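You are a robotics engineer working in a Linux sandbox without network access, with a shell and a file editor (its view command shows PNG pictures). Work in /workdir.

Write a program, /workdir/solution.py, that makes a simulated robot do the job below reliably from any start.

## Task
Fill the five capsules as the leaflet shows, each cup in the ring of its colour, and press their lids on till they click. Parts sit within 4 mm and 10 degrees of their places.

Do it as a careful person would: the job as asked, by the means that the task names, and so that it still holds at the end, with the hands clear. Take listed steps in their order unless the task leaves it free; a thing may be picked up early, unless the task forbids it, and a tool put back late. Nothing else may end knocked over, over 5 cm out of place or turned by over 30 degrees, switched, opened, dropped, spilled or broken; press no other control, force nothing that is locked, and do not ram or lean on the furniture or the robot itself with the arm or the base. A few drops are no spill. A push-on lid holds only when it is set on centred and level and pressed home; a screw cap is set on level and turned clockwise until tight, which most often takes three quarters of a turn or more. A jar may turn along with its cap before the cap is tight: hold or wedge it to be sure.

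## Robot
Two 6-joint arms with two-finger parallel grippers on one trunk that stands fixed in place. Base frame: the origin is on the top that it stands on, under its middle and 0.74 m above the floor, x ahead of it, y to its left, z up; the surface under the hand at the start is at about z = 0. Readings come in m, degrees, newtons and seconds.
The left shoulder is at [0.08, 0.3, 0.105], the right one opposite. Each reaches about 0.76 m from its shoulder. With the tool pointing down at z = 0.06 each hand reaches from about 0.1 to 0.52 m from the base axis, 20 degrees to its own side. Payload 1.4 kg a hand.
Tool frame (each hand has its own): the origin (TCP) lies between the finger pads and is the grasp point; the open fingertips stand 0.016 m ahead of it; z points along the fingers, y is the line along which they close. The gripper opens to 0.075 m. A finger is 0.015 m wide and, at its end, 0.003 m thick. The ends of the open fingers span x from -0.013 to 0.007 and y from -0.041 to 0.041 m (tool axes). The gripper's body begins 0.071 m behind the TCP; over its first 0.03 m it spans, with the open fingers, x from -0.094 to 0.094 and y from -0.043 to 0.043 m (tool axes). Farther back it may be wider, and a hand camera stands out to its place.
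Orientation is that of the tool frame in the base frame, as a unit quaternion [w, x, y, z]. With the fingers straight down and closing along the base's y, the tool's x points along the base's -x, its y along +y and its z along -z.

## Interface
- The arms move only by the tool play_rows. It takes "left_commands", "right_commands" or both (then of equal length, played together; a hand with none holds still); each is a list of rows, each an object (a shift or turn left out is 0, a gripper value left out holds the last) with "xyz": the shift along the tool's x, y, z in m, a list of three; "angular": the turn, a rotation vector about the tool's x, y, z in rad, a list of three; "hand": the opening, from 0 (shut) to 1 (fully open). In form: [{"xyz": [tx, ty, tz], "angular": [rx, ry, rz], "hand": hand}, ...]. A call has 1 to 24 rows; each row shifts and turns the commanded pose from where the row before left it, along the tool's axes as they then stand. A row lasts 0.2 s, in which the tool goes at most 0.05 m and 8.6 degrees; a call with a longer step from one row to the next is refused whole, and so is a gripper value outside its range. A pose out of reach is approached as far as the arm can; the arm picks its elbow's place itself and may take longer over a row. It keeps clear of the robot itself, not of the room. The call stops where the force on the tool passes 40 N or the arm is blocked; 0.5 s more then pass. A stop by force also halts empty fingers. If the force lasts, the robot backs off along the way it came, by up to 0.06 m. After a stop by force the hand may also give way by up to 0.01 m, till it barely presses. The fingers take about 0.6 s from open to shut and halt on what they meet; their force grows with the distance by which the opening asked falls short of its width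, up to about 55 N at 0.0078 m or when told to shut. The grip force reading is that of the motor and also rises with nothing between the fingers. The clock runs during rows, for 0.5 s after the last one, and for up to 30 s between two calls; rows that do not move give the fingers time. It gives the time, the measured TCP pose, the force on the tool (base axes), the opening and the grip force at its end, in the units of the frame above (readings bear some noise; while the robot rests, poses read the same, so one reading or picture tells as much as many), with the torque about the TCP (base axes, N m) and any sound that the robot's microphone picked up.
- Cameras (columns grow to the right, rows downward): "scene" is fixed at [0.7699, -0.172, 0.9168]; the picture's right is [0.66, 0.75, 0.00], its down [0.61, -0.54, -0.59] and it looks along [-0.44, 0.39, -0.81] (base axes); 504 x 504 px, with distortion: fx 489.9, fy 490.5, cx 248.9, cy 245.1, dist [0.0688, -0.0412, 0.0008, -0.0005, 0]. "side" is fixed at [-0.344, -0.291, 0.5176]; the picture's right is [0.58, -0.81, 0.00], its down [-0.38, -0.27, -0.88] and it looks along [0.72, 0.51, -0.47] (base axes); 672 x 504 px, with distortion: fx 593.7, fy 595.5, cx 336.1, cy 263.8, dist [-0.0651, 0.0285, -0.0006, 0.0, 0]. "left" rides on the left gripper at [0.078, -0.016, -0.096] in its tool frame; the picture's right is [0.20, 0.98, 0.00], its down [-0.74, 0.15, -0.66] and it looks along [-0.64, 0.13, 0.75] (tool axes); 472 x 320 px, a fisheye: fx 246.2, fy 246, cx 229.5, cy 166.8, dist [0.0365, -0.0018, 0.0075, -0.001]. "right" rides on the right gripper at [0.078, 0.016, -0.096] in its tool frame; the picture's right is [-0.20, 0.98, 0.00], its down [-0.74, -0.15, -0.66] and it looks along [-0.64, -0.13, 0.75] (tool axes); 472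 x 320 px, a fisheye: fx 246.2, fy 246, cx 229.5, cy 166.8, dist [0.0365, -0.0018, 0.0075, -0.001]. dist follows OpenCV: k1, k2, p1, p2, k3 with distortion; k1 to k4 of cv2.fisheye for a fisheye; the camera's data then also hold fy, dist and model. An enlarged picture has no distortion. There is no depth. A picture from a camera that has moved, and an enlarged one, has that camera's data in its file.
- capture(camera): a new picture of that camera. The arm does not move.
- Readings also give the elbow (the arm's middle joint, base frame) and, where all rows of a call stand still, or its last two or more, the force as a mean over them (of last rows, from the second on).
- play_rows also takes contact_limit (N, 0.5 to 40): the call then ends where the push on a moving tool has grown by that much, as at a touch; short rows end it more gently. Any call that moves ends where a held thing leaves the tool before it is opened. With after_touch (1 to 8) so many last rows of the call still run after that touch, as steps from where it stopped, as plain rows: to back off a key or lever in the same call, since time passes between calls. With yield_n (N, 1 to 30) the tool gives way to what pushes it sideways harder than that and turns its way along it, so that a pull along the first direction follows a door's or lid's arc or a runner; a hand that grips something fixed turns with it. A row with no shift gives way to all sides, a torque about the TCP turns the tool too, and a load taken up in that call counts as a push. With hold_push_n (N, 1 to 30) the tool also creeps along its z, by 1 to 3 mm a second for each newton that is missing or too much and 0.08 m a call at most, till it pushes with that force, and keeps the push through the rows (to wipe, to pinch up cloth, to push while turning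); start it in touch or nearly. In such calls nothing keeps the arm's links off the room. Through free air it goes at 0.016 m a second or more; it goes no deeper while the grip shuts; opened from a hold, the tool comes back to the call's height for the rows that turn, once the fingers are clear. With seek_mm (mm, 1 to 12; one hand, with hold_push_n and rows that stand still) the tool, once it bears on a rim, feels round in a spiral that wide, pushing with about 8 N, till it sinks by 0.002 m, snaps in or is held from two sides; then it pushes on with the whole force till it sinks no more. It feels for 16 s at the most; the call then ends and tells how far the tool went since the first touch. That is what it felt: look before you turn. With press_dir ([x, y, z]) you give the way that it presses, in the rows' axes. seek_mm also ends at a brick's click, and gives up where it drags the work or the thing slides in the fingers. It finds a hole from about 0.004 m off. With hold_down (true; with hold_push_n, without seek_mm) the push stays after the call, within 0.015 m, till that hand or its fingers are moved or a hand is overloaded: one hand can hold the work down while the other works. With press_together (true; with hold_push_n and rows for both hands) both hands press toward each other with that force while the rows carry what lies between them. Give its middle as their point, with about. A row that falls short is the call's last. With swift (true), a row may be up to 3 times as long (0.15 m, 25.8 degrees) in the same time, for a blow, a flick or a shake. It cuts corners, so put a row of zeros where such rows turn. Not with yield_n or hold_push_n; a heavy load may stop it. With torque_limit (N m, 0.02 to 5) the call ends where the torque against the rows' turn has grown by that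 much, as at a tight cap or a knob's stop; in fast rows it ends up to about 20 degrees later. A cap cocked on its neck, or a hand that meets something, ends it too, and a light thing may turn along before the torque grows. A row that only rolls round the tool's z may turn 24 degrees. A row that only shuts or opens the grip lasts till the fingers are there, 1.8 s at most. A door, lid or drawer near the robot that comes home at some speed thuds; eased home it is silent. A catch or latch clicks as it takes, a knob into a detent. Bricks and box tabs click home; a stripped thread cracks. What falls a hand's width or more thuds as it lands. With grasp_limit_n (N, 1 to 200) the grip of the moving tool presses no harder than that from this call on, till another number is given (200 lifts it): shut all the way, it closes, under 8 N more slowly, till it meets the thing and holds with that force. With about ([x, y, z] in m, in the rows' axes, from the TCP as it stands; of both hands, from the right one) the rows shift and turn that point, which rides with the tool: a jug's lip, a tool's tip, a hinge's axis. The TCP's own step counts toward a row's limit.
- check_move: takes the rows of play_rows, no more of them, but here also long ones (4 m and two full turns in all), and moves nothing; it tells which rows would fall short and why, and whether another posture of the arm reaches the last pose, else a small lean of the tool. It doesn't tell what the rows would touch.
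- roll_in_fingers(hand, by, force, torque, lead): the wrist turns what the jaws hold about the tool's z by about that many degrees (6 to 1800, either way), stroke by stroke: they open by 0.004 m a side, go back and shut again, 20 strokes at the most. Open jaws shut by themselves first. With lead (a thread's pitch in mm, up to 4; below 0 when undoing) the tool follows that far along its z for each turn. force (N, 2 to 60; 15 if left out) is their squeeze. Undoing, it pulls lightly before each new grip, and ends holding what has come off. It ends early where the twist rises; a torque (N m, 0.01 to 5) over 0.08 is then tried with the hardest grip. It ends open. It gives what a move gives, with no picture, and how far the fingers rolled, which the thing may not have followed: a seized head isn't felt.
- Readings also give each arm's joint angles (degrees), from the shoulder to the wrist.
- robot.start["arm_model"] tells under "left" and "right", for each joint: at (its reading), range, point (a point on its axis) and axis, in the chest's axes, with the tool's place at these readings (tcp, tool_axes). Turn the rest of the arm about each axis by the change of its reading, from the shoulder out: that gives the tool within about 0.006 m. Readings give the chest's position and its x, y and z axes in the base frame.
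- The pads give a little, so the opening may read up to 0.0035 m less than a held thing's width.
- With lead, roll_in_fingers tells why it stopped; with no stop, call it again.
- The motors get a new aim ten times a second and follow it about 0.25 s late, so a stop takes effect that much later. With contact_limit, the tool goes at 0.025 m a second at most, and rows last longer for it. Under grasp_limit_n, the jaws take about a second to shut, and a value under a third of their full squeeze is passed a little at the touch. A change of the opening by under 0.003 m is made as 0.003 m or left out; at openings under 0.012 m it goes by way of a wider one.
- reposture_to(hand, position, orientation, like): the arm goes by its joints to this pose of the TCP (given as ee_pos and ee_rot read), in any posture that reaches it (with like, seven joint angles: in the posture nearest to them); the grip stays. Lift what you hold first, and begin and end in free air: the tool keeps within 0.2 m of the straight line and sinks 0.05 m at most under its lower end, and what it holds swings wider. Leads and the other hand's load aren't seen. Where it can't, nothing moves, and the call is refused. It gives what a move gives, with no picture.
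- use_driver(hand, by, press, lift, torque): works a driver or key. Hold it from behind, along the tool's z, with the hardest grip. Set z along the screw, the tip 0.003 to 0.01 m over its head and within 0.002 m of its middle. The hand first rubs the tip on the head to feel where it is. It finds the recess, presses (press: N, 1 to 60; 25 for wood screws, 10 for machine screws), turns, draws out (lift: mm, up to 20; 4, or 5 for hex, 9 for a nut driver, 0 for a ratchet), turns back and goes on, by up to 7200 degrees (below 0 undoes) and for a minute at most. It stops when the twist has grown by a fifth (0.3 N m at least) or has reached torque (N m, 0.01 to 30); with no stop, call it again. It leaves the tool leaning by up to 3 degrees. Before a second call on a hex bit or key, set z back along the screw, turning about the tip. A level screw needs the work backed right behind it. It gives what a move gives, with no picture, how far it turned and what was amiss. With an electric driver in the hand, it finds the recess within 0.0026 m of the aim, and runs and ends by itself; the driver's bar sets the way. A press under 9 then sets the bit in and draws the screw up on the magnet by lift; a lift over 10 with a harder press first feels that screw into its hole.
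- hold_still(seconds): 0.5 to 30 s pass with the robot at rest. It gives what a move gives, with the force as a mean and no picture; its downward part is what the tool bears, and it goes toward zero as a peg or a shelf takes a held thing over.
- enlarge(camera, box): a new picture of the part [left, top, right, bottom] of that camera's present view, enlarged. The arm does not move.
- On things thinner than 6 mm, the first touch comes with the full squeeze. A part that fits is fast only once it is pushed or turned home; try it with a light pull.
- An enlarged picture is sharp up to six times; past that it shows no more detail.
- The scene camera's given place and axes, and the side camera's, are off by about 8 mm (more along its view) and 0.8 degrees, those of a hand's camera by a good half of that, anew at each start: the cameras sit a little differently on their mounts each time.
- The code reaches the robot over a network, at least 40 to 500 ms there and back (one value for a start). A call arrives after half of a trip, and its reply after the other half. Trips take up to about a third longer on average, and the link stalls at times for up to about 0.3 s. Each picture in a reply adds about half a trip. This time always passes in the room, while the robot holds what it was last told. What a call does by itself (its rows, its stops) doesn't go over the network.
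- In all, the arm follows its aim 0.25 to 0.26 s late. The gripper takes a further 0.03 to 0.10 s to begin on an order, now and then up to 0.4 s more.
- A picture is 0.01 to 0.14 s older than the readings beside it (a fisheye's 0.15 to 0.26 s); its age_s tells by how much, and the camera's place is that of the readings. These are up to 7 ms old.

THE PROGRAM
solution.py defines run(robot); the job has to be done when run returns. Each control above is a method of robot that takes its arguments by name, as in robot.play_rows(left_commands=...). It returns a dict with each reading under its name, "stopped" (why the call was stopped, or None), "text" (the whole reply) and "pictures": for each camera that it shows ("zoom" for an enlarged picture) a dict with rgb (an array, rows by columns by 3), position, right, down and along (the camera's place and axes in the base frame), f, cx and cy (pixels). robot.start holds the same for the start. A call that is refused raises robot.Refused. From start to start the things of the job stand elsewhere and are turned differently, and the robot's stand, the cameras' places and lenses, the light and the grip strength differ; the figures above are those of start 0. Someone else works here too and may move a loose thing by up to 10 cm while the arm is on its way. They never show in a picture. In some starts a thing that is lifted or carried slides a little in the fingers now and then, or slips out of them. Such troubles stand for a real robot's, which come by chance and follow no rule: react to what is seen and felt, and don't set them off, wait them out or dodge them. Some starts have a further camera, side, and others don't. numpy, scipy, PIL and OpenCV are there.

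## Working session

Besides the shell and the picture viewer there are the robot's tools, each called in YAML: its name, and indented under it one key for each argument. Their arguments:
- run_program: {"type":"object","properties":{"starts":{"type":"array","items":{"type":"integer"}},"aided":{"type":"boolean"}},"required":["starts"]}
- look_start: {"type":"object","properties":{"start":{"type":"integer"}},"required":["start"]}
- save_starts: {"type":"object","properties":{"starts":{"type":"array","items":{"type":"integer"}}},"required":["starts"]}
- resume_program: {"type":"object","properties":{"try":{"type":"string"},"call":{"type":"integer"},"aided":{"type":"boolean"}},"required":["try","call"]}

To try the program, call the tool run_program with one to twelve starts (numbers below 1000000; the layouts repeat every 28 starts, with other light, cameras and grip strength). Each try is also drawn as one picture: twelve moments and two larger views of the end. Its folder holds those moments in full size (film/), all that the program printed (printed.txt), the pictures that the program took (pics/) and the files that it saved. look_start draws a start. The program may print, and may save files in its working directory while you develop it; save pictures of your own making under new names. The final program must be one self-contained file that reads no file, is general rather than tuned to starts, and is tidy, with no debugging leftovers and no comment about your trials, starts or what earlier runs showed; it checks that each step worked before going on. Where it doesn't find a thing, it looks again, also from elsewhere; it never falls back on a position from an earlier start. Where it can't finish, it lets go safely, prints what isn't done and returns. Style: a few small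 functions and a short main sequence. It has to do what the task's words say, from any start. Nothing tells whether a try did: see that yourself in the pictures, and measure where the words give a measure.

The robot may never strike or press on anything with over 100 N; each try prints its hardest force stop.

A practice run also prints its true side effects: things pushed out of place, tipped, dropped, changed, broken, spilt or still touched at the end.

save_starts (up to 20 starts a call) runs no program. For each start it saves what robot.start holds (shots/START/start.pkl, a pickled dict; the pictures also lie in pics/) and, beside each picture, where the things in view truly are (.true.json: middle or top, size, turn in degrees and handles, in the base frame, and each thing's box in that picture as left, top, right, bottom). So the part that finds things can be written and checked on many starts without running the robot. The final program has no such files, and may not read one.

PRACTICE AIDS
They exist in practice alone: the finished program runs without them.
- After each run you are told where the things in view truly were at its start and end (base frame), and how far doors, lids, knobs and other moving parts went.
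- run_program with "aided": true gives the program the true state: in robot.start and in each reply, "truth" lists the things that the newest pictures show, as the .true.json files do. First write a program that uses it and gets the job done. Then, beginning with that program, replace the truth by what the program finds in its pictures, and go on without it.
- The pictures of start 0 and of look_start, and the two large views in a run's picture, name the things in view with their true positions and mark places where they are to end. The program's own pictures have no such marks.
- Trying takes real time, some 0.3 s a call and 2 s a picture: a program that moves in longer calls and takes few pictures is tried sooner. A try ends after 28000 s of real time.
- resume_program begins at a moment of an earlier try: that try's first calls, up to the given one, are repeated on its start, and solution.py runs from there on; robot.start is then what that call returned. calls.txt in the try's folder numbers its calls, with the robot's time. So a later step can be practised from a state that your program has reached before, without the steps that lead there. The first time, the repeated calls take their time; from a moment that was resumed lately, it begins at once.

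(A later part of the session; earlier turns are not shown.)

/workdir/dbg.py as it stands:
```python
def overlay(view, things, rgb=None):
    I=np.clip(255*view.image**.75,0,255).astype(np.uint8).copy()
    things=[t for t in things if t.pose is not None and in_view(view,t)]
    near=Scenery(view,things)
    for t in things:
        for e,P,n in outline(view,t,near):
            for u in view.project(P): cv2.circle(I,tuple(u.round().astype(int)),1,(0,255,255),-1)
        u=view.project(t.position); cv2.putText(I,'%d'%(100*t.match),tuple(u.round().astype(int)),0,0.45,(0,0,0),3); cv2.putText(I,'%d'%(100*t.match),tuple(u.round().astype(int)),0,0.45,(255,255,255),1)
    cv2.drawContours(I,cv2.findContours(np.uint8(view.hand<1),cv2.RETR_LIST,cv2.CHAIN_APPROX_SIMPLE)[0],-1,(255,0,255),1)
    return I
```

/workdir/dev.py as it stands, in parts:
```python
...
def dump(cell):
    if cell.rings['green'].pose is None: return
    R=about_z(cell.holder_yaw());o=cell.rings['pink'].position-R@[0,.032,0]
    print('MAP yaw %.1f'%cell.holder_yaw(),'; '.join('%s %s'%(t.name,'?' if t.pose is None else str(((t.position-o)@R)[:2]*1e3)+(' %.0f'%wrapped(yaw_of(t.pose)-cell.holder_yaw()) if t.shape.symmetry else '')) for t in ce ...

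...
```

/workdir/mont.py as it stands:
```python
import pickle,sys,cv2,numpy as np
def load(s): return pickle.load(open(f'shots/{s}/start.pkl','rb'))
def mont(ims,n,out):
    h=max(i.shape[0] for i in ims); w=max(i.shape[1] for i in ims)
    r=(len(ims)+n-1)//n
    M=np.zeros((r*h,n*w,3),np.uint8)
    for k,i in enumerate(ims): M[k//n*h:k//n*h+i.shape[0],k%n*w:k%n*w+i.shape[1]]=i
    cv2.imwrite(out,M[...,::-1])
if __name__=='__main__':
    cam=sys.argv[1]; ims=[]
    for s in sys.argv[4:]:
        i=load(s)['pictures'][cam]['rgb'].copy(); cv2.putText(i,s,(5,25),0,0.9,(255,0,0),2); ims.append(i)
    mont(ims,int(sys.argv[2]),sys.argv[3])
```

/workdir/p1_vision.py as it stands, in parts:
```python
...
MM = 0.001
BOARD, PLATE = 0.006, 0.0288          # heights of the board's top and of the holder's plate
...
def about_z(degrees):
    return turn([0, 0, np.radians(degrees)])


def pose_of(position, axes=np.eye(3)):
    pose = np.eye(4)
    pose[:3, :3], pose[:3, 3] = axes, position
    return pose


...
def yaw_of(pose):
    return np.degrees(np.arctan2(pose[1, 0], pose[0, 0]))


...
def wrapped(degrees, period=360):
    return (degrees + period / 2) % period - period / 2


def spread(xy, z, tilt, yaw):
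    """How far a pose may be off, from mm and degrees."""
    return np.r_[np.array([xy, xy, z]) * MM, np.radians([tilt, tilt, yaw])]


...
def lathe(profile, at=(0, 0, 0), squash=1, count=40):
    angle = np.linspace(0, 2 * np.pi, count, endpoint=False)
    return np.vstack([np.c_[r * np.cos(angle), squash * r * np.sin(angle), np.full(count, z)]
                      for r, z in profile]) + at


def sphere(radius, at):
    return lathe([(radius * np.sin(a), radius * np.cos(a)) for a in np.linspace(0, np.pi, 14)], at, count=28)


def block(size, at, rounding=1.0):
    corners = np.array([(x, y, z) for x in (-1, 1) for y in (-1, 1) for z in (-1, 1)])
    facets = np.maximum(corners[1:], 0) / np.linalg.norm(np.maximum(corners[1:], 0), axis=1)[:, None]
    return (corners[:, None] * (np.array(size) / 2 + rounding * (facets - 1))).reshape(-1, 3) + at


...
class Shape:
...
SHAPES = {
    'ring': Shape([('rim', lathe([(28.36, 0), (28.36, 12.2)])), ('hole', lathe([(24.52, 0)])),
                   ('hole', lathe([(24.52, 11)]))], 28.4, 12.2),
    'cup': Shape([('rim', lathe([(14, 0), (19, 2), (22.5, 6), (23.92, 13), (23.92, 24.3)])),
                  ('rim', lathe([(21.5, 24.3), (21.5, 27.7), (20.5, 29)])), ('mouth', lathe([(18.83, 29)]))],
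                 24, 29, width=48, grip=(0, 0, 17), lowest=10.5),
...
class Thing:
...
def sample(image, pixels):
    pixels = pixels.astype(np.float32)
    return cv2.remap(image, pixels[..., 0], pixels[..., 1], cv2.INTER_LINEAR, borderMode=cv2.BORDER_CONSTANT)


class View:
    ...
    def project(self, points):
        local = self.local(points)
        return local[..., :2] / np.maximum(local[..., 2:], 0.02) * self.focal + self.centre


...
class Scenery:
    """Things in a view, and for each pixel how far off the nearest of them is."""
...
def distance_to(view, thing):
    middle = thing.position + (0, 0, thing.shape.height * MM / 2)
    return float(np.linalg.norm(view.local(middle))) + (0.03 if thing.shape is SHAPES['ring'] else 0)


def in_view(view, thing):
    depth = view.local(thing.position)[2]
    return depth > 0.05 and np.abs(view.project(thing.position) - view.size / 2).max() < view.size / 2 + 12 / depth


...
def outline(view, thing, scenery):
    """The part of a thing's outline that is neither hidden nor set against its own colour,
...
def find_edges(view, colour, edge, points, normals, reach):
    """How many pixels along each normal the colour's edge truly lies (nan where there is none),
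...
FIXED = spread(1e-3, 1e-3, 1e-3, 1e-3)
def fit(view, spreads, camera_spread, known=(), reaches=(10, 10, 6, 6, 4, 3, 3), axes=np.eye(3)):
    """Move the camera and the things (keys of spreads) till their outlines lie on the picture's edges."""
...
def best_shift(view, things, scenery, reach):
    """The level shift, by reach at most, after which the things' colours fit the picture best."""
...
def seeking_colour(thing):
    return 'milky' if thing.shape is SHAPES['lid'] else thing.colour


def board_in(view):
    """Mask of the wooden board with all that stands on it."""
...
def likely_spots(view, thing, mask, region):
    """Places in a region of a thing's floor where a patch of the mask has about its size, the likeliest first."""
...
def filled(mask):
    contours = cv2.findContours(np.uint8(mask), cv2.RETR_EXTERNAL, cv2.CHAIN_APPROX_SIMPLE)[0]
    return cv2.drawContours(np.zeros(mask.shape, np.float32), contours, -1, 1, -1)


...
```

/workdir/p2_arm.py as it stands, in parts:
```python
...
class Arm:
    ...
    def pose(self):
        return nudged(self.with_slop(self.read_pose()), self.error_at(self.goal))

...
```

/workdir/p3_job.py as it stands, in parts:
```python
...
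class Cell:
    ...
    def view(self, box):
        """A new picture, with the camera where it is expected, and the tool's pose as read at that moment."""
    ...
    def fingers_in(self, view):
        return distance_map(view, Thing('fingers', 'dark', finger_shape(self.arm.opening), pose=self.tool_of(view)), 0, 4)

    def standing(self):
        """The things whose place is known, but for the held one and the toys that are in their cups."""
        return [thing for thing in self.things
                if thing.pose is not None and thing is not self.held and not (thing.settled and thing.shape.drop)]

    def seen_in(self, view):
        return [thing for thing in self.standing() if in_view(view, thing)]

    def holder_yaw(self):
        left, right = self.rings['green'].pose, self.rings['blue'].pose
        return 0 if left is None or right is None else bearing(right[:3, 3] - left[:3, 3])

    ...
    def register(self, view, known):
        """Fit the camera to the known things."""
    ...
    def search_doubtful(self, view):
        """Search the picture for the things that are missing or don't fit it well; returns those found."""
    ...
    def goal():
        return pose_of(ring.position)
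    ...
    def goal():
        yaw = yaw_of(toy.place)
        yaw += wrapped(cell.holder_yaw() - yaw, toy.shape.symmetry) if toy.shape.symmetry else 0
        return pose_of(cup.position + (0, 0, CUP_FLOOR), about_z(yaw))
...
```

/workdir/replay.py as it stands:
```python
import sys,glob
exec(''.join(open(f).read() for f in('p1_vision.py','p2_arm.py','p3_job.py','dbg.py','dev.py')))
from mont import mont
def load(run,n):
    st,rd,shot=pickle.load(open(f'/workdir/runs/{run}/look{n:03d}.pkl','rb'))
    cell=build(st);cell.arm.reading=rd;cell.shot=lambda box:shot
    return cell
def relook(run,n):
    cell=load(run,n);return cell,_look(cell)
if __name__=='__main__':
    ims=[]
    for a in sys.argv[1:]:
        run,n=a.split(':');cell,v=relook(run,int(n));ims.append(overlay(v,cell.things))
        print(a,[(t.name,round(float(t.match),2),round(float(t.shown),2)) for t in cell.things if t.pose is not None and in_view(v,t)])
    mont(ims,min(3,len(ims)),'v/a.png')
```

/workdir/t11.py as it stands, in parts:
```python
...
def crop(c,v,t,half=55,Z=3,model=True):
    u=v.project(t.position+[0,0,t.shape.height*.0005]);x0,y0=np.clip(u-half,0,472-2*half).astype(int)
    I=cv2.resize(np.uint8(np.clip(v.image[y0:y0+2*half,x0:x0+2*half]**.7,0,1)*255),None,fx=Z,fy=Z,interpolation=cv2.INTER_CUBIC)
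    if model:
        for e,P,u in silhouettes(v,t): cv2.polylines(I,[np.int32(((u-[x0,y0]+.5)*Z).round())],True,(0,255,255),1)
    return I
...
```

```bash
cd /workdir && cat > t20.py <<'E'
from replay import *
import time
miss=ph=tot=0;ims=[];Y={}
for run in sys.argv[1].split(','):
    fs=sorted(glob.glob(f'runs/{run}/look*.pkl'));ns=[int(f.split('look')[-1][:-4]) for f in fs]
    for n in [n for n in ns if n<int(sys.argv[2])][int(sys.argv[4])::int(sys.argv[3])]:
        c=load(run,n)
        for t in c.things: t.settled=t.pose is not None and t.floor>BOARD and t is not c.held
        v,_=c.view(None);known=c.seen_in(v)
        if not known: continue
        c.register(v,known)
        was={t:(t.pose,t.shown,t.match) for t in c.things if t.pose is not None and not t.settled and t is not c.held}
        inv=set(known)
        for t in was: t.pose=None
        t0=time.time();c.search_doubtful(v);dt=time.time()-t0
        bad=[]
        for t,(p,sh,m) in was.items():
            if t.name=='lid':
                L=[l for l in c.lids if l.pose is not None]
                hit=any(np.linalg.norm(l.position-p[:3,3])<.008 for l in L)
                if t.pose is not None and not any(np.linalg.norm(t.position-q[0][:3,3])<.008 for l,q in was.items() if l.name=='lid'): bad.append('PHANTOM lid %.2f'%t.match)
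            else:
                hit=t.pose is not None and np.linalg.norm(t.position-p[:3,3])<.008
                if t.pose is not None and not hit: bad.append('PHANTOM %s %.2f'%(t.name,t.match))
                if hit and t.shape.symmetry: Y.setdefault(t.name,[]).append((round(float(wrapped(yaw_of(t.pose)-c.holder_yaw(),t.shape.symmetry))),round(t.match,2)))
            if t in inv and sh>.8:
                tot+=1
                if not hit: bad.append('miss %s m%.2f d%.0f'%(t.name,m,distance_to(v,Thing('','',t.shape,pose=p))*1e3))
        if bad: print(run,n,'%.1fs'%dt,bad);ims.append(overlay(v,c.standing()))
print(tot)
for k,y in Y.items(): print(k,' '.join('%d/%d'%(a,100*b) for a,b in y))
if ims: mont(ims[:12],4,'v/a.png')
E
(time python t20.py 025_start3,025_start5,025_start6,025_start8 300 6 1) > /tmp/o1 2>&1 & (time python t20.py 025_start11,025_start12,025_start16,025_start10 300 6 1) > /tmp/o2 2>&1; wait; cat /tmp/o1 /tmp/o2
```

```text
025_start3 13 0.6s ['PHANTOM lid 1.00', 'PHANTOM lid 1.00']
025_start3 167 0.5s ['miss ball m0.88 d377']
025_start3 213 0.3s ['miss car m0.61 d347']
025_start3 237 0.8s ['miss duck m0.55 d337']
025_start3 289 0.8s ['miss duck m0.10 d145']
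025_start5 13 0.6s ['PHANTOM lid 0.92']
025_start5 61 0.3s ['miss blue cup m0.78 d154', 'miss green cup m0.86 d115']
025_start5 130 1.5s ['miss duck m0.22 d353']
025_start5 288 0.4s ['miss duck m0.24 d101']
025_start6 13 0.6s ['PHANTOM lid 1.00', 'PHANTOM lid 1.00']
025_start6 25 0.7s ['PHANTOM duck 0.84']
025_start8 13 0.6s ['PHANTOM lid 1.00']
025_start8 226 1.3s ['miss ball m0.92 d353']
025_start8 242 1.0s ['miss ball m0.86 d353']
120
star 9/93 8/83 1/75 0/81 15/86 0/87 0/90 0/89 0/90 8/91
car 0/86 1/90 4/81 6/70 0/81 -2/71 1/84 2/88 0/78 0/84 1/80 1/82 0/92 1/94 1/88 1/85 0/88 0/56 -2/78
duck 0/80 -2/78 10/62 3/67 1/87 -1/67 1/65 9/79 10/78 4/84 0/72 -7/76 2/79 18/67 0/70 -58/62 17/66
die -1/87 -1/83 3/90 -1/88 -1/87 2/83 -1/80 -1/82 0/80 -1/77

real	0m50.388s
user	0m49.292s
sys	0m0.354s
025_start11 13 0.7s ['PHANTOM lid 1.00', 'PHANTOM lid 1.00']
025_start11 66 0.2s ['miss blue cup m0.81 d134', 'miss green cup m0.87 d92']
025_start11 122 1.4s ['miss ball m0.76 d339']
025_start11 276 1.0s ['miss car m0.00 d257']
025_start12 13 0.5s ['PHANTOM lid 1.00', 'PHANTOM lid 1.00']
025_start12 135 1.4s ['miss ball m0.95 d347']
025_start12 173 1.0s ['miss ball m1.00 d352']
025_start12 208 1.4s ['miss ball m0.89 d349']
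025_start12 287 0.4s ['miss car m0.69 d347']
025_start16 13 0.6s ['PHANTOM lid 1.00']
025_start16 43 1.2s ['PHANTOM duck 0.64']
025_start16 68 0.2s ['miss blue cup m0.80 d128']
025_start16 147 1.4s ['miss ball m0.95 d339']
025_start10 13 0.6s ['PHANTOM lid 1.00']
92
star 7/86 9/90 3/81 0/81 14/81
car 0/92 0/88 0/82 0/76 -1/85 0/71 3/65 -1/94 1/87 5/80 2/87 2/82 2/90 2/90 4/79 1/84 0/87
duck 1/75 26/60 3/59 6/52 -9/68 3/64 -54/75 1/77 -6/78 27/59 10/64 27/59 5/67 10/59 10/67 -3/78 0/61 13/66 5/59 5/56 13/62 0/81 2/76
die 0/84 3/67 0/75 -3/86 -38/96

real	0m45.788s
user	0m44.799s
sys	0m0.260s
```

View /workdir/v/a.png

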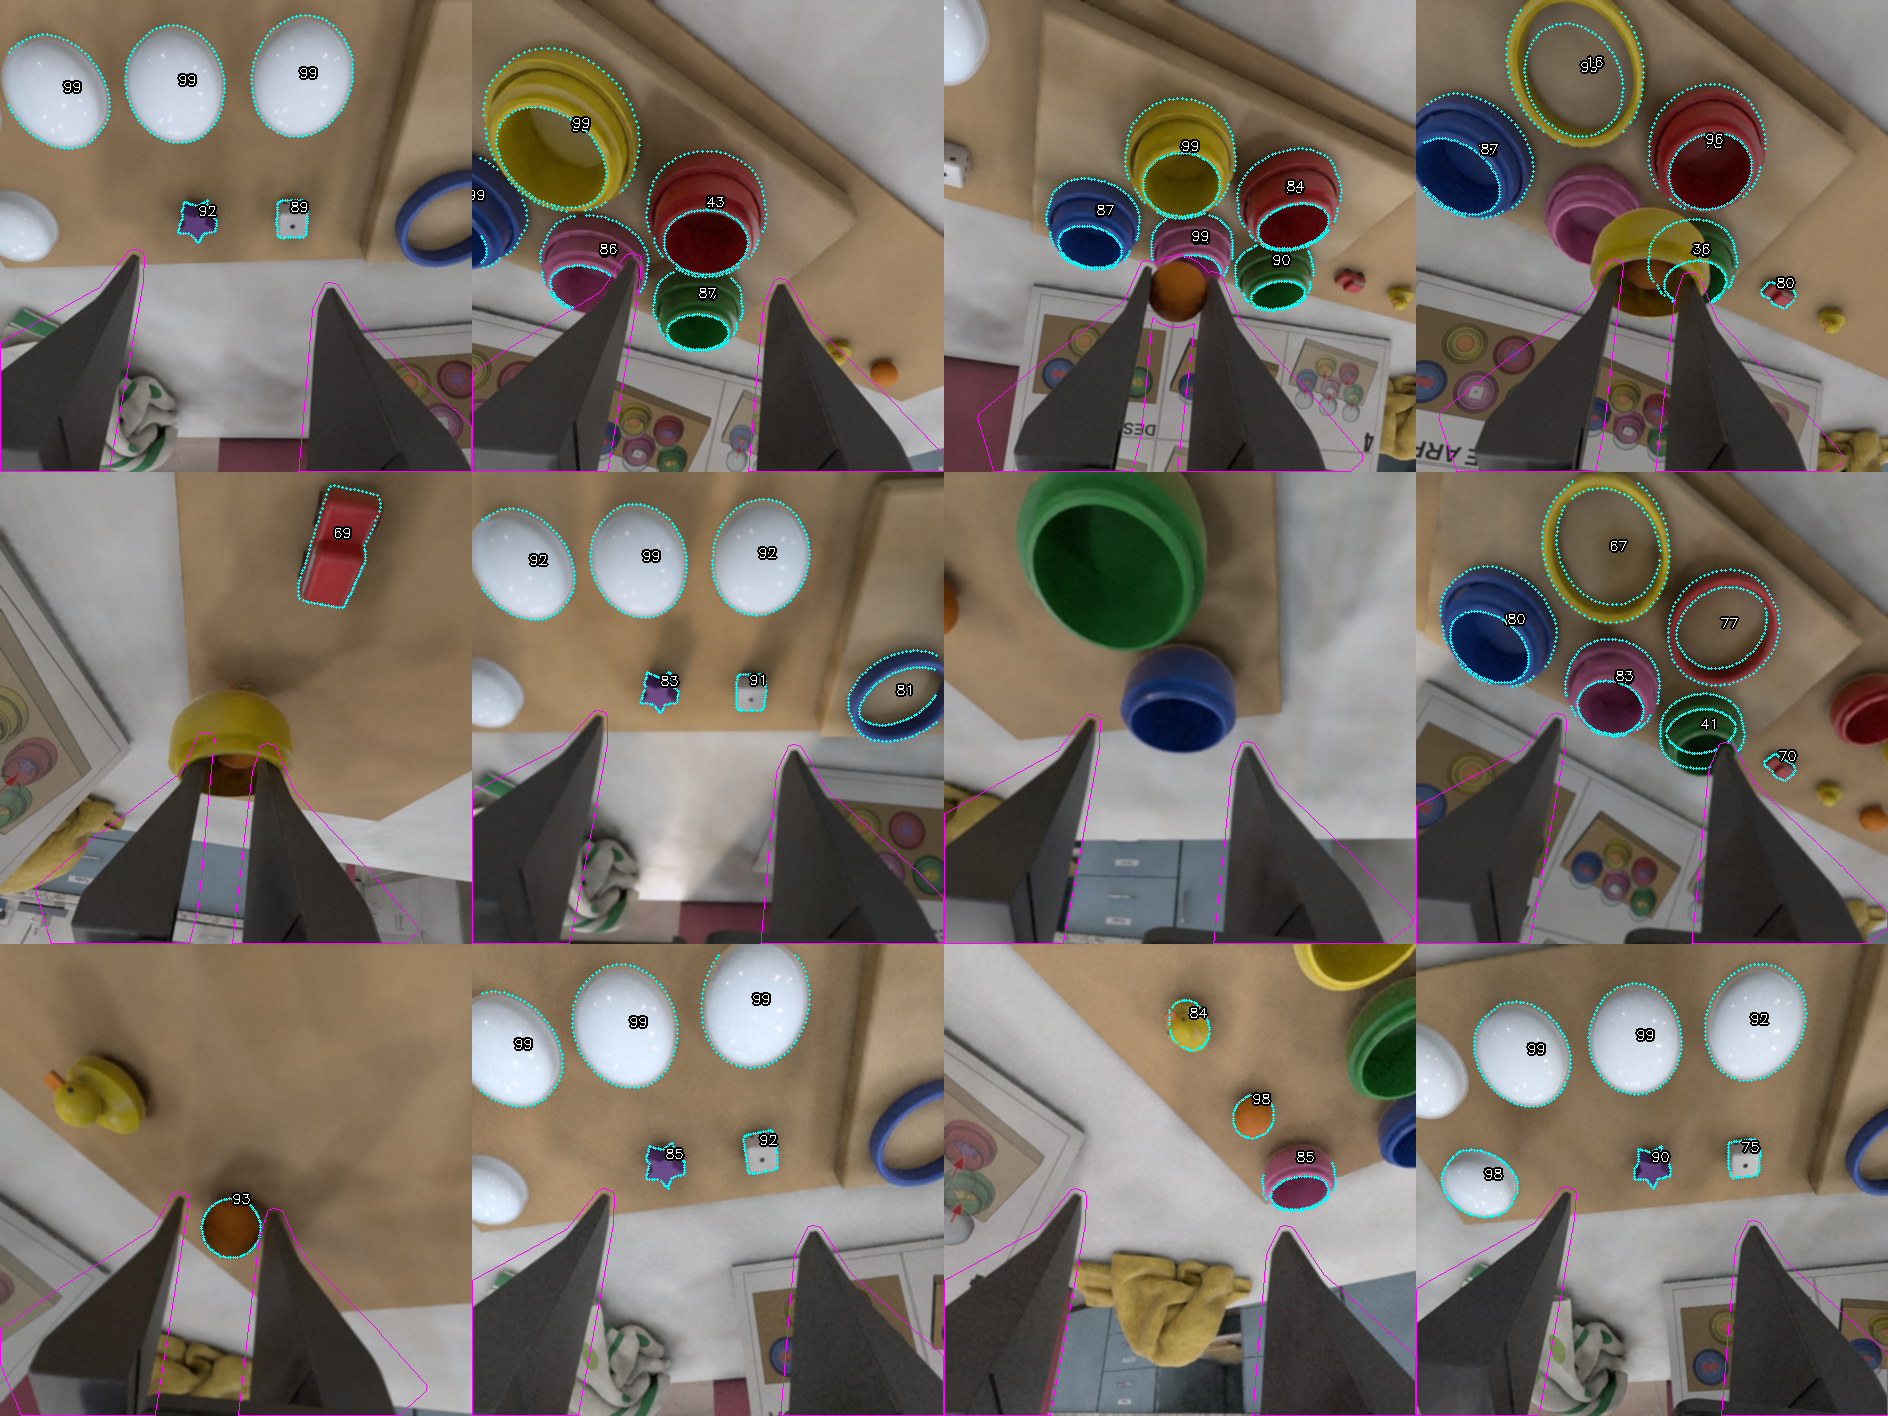

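```bash
cd /workdir && cat > t21.py <<'E'
from replay import *
ims=[]
for a in sys.argv[1:]:
    run,n,name=a.split(':');c=load('025_start'+run,int(n))
    v,_=c.view(None);known=c.seen_in(v);c.register(v,known)
    t=[t for t in c.things if t.name.startswith(name) and 'ring' not in t.name][0];p=t.pose;t.pose=None
    known=c.seen_in(v);sc=Scenery(v,known);mask=v.masks[seeking_colour(t)]*(sc.nearest>8);b=board_in(v)
    m=filled(mask) if 'cup' in t.name else mask
    print(a,'true',p[:3,3]*1e3)
    for s in likely_spots(v,t,m,np.ones_like(b)):
        t.pose=pose_of(s,about_z(c.holder_yaw()));sh=best_shift(v,[t],sc,t.shape.radius*MM/2);t.pose=pose_of(s+sh,about_z(c.holder_yaw()))
        fit(v,{t:spread(10,6,.1,20)},FIXED,known,(10,8,6,4,3,3));print('  spot',s*1e3,sh*1e3,t.position*1e3,round(t.match,2),round(t.shown,2),sample(b,v.project(s[None,None])))
    ims+=[overlay(v,c.standing()),np.uint8(np.dstack([m*255,b*100,b*0]))]
mont(ims,4,'v/a.png')
E
python t21.py 5:61:green 5:61:blue 5:288:duck 3:289:duck
```

```text
5:61:green true [548.3 367.8   6. ]
  spot [554.3 369.3   6. ] [-6. -1.  0.] [548.2 367.8   6.1] 0.86 0.96 [[0.]]
5:61:blue true [594.2 411.    5.9]
  spot [602.3 415.3   6. ] [-7. -4.  0.] [594.5 411.1   5.7] 0.79 1.0 [[0.]]
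5:288:duck true [552.9 268.1   6.1]
  spot [550. 270.   6.] [3.3 0.  0. ] [558.3 268.2  -0.3] 0.34 1.0 [[1.]]
3:289:duck true [549.1 258.5   6.3]
  spot [745.6 324.3   6. ] [ 0.  -1.1  0. ] [744.6 323.1   6. ] 0.21 1.0 [[0.]]
  spot [687.6 300.3   6. ] [ 1.1 -1.1  0. ] [691.4 299.6   9.1] 0.28 1.0 [[0.]]
  spot [553.6 258.3   6. ] [-1.1  0.   0. ] [550.2 258.2   5.7] 0.19 1.0 [[1.]]
  spot [595.6 270.3   6. ] [-2.2  2.2  0. ] [592.3 272.4   5.7] 0.43 0.57 [[1.]]
```

View /workdir/v/a.png

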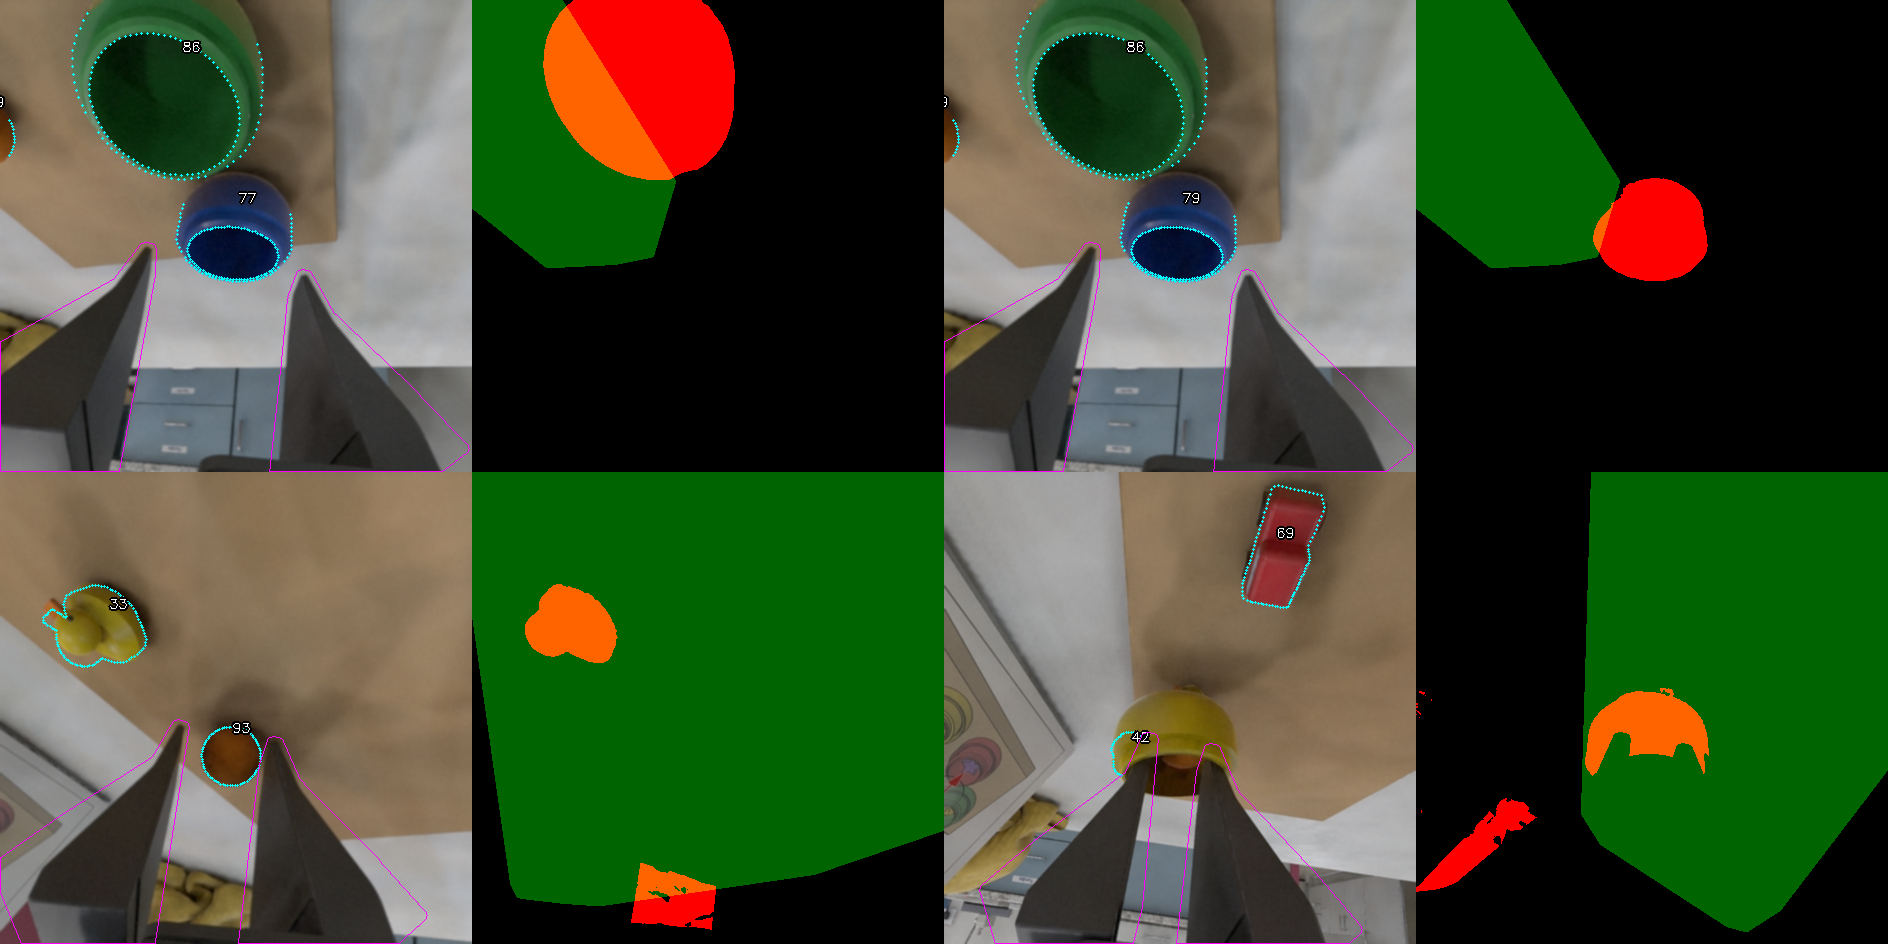

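```bash
cd /workdir && cat > t22.py <<'E'
from t11 import *
ims=[];D=[]
for run in('025_start12','025_start11','025_start8','025_start5','025_start3','025_start16'):
    k=0
    for f in sorted(glob.glob(f'runs/{run}/look*.pkl')):
        n=int(f.split('look')[-1][:-4])
        if n>330: break
        c=load(run,n);t=c.toys['green']
        if t.pose is None or t.floor!=BOARD or c.held is t: continue
        cam=(c.arm.goal@c.mount)[:3,3]
        if np.linalg.norm(cam-t.position)>.17: continue
        v,_=c.view(None)
        if not in_view(v,t): continue
        t.pose=pose_of(t.position,about_z(c.holder_yaw()))
        others=[o for o in c.seen_in(v) if o is not t]
        if len(others)<2: continue
        c.register(v,others)
        t.pose[:3,3]+=best_shift(v,[t],Scenery(v,others),.008)
        fit(v,{t:spread(5,.01,.01,.01)},FIXED,others)
        if t.shown<.85: continue
        D.append((run,n,v.pose.copy(),t.pose.copy()))
        k+=1
        if k%3==1: print(run,n,'d%.0f m%.2f'%(distance_to(v,t)*1e3,t.match));ims+=[crop(c,v,t,55,3)]
pickle.dump(D,open('duckviews.pkl','wb'));print(len(D))
mont(ims[:15],5,'v/a.png')
E
python t22.py
```

```text
025_start12 272 d107 m0.72
025_start12 284 d112 m0.65
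025_start8 321 d137 m0.71
025_start3 176 d128 m0.72
025_start3 206 d112 m0.68
025_start16 263 d114 m0.51
15
```

View /workdir/v/a.png

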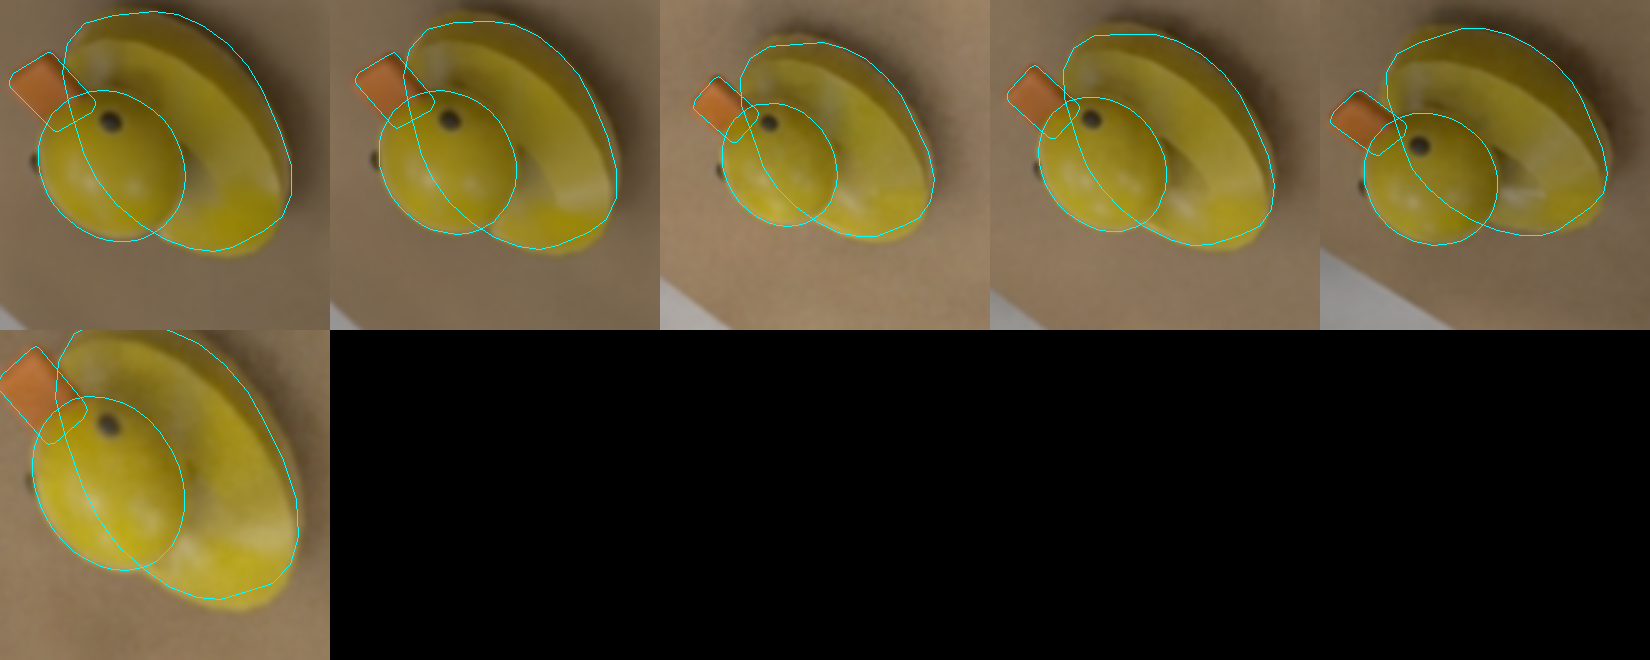

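```bash
cd /workdir && cat > t23.py <<'E'
from t11 import *
from scipy.optimize import minimize
V=[]
for run in('025_start12','025_start11','025_start8','025_start5','025_start3','025_start16','025_start6'):
    k=0
    for f in sorted(glob.glob(f'runs/{run}/look*.pkl')):
        n=int(f.split('look')[-1][:-4])
        if n>330: break
        c=load(run,n);t=c.toys['green']
        if t.pose is None or t.floor!=BOARD or c.held is t: continue
        cam=(c.arm.goal@c.mount)[:3,3];d=np.linalg.norm(cam-t.position)
        if d>.24 or (d>.17 and n%3): continue
        v,_=c.view(None)
        if not in_view(v,t): continue
        t.pose=pose_of(t.position,about_z(c.holder_yaw()))
        others=[o for o in c.seen_in(v) if o is not t]
        if len(others)<2: continue
        c.register(v,others)
        t.pose[:3,3]+=best_shift(v,[t],Scenery(v,others),.008)
        fit(v,{t:spread(5,.01,.01,.01)},FIXED,others)
        if t.shown<.85 or t.match<.45: continue
        v.masks={k:v.masks[k] for k in('yellow','beak')}
        V.append((v,t,Scenery(v,others),d))
print(len(V),sorted(round(x[3]*1e3) for x in V))
def mk(p):
    ell=lambda rx,ry,x,z:lathe([(rx,z)],(x,0,0),ry/rx,24)
    return Shape([('rim',np.vstack([ell(*p[0:3],0),ell(*p[3:7]),ell(*p[7:11])])),('rim',sphere(p[11],(p[12],0,p[13]))),('beak',block(p[14:17],(p[17],0,p[18]),.5))],11,23,360,12)
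p=np.array([8.2,6.3,-.4, 11.8,9.1,-.4,6.5, 8.6,6.6,-.4,12.3, 5.84,4.7,17.1, 5,4.6,1.6,11.5,16.1])
def cost(p):
    sh=mk(p);c=0;n=0
    for v,t,sc,d in V:
        t.shape=sh
        for e,P,N in outline(v,t,sc):
            o,_=find_edges(v,'yellow',e,P,N,4);o=np.nan_to_num(o,nan=4);c+=np.sum(o**2/(o**2+1.5));n+=len(o)
    return c/n
for it in range(3):
    c0=cost(p)
    for i in range(len(p)):
        if i==12: continue
        for s in(.6/(it+1),-.6/(it+1)):
            while True:
                q=p.copy();q[i]+=s;c=cost(q)
                if c<c0-2e-4: p,c0=q,c
                else: break
    for v,t,sc,d in V: t.shape=mk(p);fit(v,{t:spread(5,.01,.01,.01)},FIXED,sc.things,(4,3))
    print(it,round(c0,3),p.round(1).tolist(),np.mean([x[1].match for x in V]).round(2),flush=True)
for name,sh in(('old',SHAPES['duck']),('new',mk(p))):
    ys=[]
    for v,t,sc,d in V:
        p0=t.pose.copy();t.shape=sh;fit(v,{t:spread(5,.01,.01,20)},FIXED,sc.things);ys.append((round(d*1e3),round(float(wrapped(yaw_of(t.pose)-yaw_of(p0))))));t.pose=p0
    print(name,sorted(ys))
E
time python t23.py
```

```text
23 [114, 114, 114, 118, 119, 119, 120, 121, 135, 135, 135, 142, 142, 143, 194, 223, 229, 229, 230, 232, 234, 234, 237]
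0 0.283 [10.0, 6.3, -1.6, 11.8, 9.7, -0.4, 8.9, 8.0, 5.4, -0.4, 12.3, 5.8, 4.7, 17.1, 5.0, 5.2, 1.6, 11.5, 16.1] 0.77
1 0.259 [10.6, 6.3, -1.9, 11.8, 9.7, -0.4, 8.9, 8.3, 5.1, -0.4, 12.3, 5.8, 4.7, 17.1, 5.0, 4.9, 1.6, 11.5, 16.1] 0.81
2 0.248 [10.8, 6.3, -1.9, 11.8, 9.5, -0.4, 9.1, 8.3, 4.9, -0.4, 12.3, 5.8, 4.7, 17.1, 5.0, 4.9, 1.8, 11.5, 16.1] 0.81
old [(114, 0), (114, 1), (114, 2), (118, 4), (119, 3), (119, 3), (120, 3), (121, 5), (135, 1), (135, 3), (135, 4), (142, 1), (142, 1), (143, 1), (194, 0), (223, 4), (229, 4), (229, 5), (230, 1), (232, 4), (234, 2), (234, 4), (237, 0)]
new [(114, -2), (114, -1), (114, 0), (118, 2), (119, 0), (119, 1), (120, 2), (121, 1), (135, -1), (135, 1), (135, 2), (142, -2), (142, -1), (143, -1), (194, -2), (223, 0), (229, -1), (229, 2), (230, -1), (232, 0), (234, -1), (234, 0), (237, -1)]
real	0m14.154s
user	0m13.614s
sys	0m0.394s
```

```bash
cd /workdir && python - <<'E'
s=open('t23.py').read()
s=s[:s.index("p=np.array([8.2")]+'''
def sym(b,m,mz,t,sq,x): return Shape([('rim',lathe([(b,0),(m,mz),(t,12.3)],(x,0,0),sq,24)),('rim',sphere(5.84,(4.7,0,17.1))),('beak',block((5,4.9,1.8),(11.5,0,16.1),.5))],11,23,360,12)
H=[]
for run in('025_start12','025_start11','025_start3'):
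    for f in sorted(glob.glob(f'runs/{run}/look*.pkl')):
        n=int(f.split('look')[-1][:-4])
        if not 200<n<450: continue
        c=load(run,n);t=c.toys['green']
        if c.held is t:
            v,_=c.view(None);v.hand=c.fingers_in(v);H.append((v,t))
print(len(H))
for name,sh in(('old',SHAPES['duck']),('new',mk(np.array([10.8, 6.3, -1.9, 11.8, 9.5, -0.4, 9.1, 8.3, 4.9, -0.4, 12.3, 5.8, 4.7, 17.1, 5.0, 4.9, 1.8, 11.5, 16.1]))),('s1',sym(9.3,11.9,8.8,7.8,.76,-.6)),('s2',sym(8.8,11.9,8.8,7.5,.79,-.6)),('s3',sym(9.3,11.9,8.2,7.5,.78,-.8))):
    ys=[];ms=[];hm=[]
    for v,t,sc,d in V:
        p0=t.pose.copy();t.shape=sh;fit(v,{t:spread(5,.01,.01,20)},FIXED,sc.things);ys.append(float(wrapped(yaw_of(t.pose)-yaw_of(p0))));ms.append(t.match);t.pose=p0
    for v,t in H:
        p0=t.pose.copy();t.shape=sh;fit(v,{t:spread(3,1,3,3)},FIXED,());hm.append(t.match);t.pose=p0
    print(name,'yaw %.1f +- %.1f match %.2f held %.2f'%(np.mean(ys),np.std(ys),np.mean(ms),np.mean(hm)))
'''
open('t24.py','w').write(s)
E
python t24.py
```

```text
23 [114, 114, 114, 118, 119, 119, 120, 121, 135, 135, 135, 142, 142, 143, 194, 223, 229, 229, 230, 232, 234, 234, 237]
10
old yaw 2.2 +- 1.7 match 0.68 held 0.49
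new yaw -0.1 +- 1.4 match 0.82 held 0.32
s1 yaw -0.3 +- 1.8 match 0.73 held 0.40
s2 yaw -0.3 +- 1.5 match 0.71 held 0.47
s3 yaw -1.6 +- 1.5 match 0.72 held 0.46
```

```bash
cd /workdir && cat > t25.py <<'E'
from t11 import *
ims=[]
for name in('duck','car'):
  for run in('025_start12','025_start11','025_start8'):
    k=0
    for f in sorted(glob.glob(f'runs/{run}/look*.pkl')):
        n=int(f.split('look')[-1][:-4])
        if not 200<n<450: continue
        c=load(run,n);t=[t for t in c.things if t.name==name][0]
        if c.held is t and k<3:
            k+=1
            v,_=c.view(None);v.hand=c.fingers_in(v);fit(v,{t:spread(3,1,3,3)},FIXED,());ims.append(crop(c,v,t,55,3));print(run,n,round(t.match,2),round(t.shown,2),end=' | ')
mont(ims[:15],5,'v/a.png')
E
python t25.py
```

```text
025_start12 334 0.75 0.42 | 025_start12 336 0.52 0.47 | 025_start12 338 0.63 0.47 | 025_start11 332 0.92 0.39 | 025_start11 335 0.71 0.39 | 025_start11 339 0.64 0.42 | 025_start8 376 0.58 0.45 | 025_start8 379 0.58 0.44 | 025_start8 381 0.56 0.43 | 025_start12 369 0.48 0.46 | 025_start12 372 0.7 0.43 | 025_start12 374 0.0 0.43 | 025_start11 368 0.7 0.43 | 025_start11 370 0.35 0.46 | 025_start11 374 0.56 0.48 | 025_start8 402 0.77 0.36 | 025_start8 404 0.86 0.37 | 025_start8 406 0.83 0.38 | 
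```

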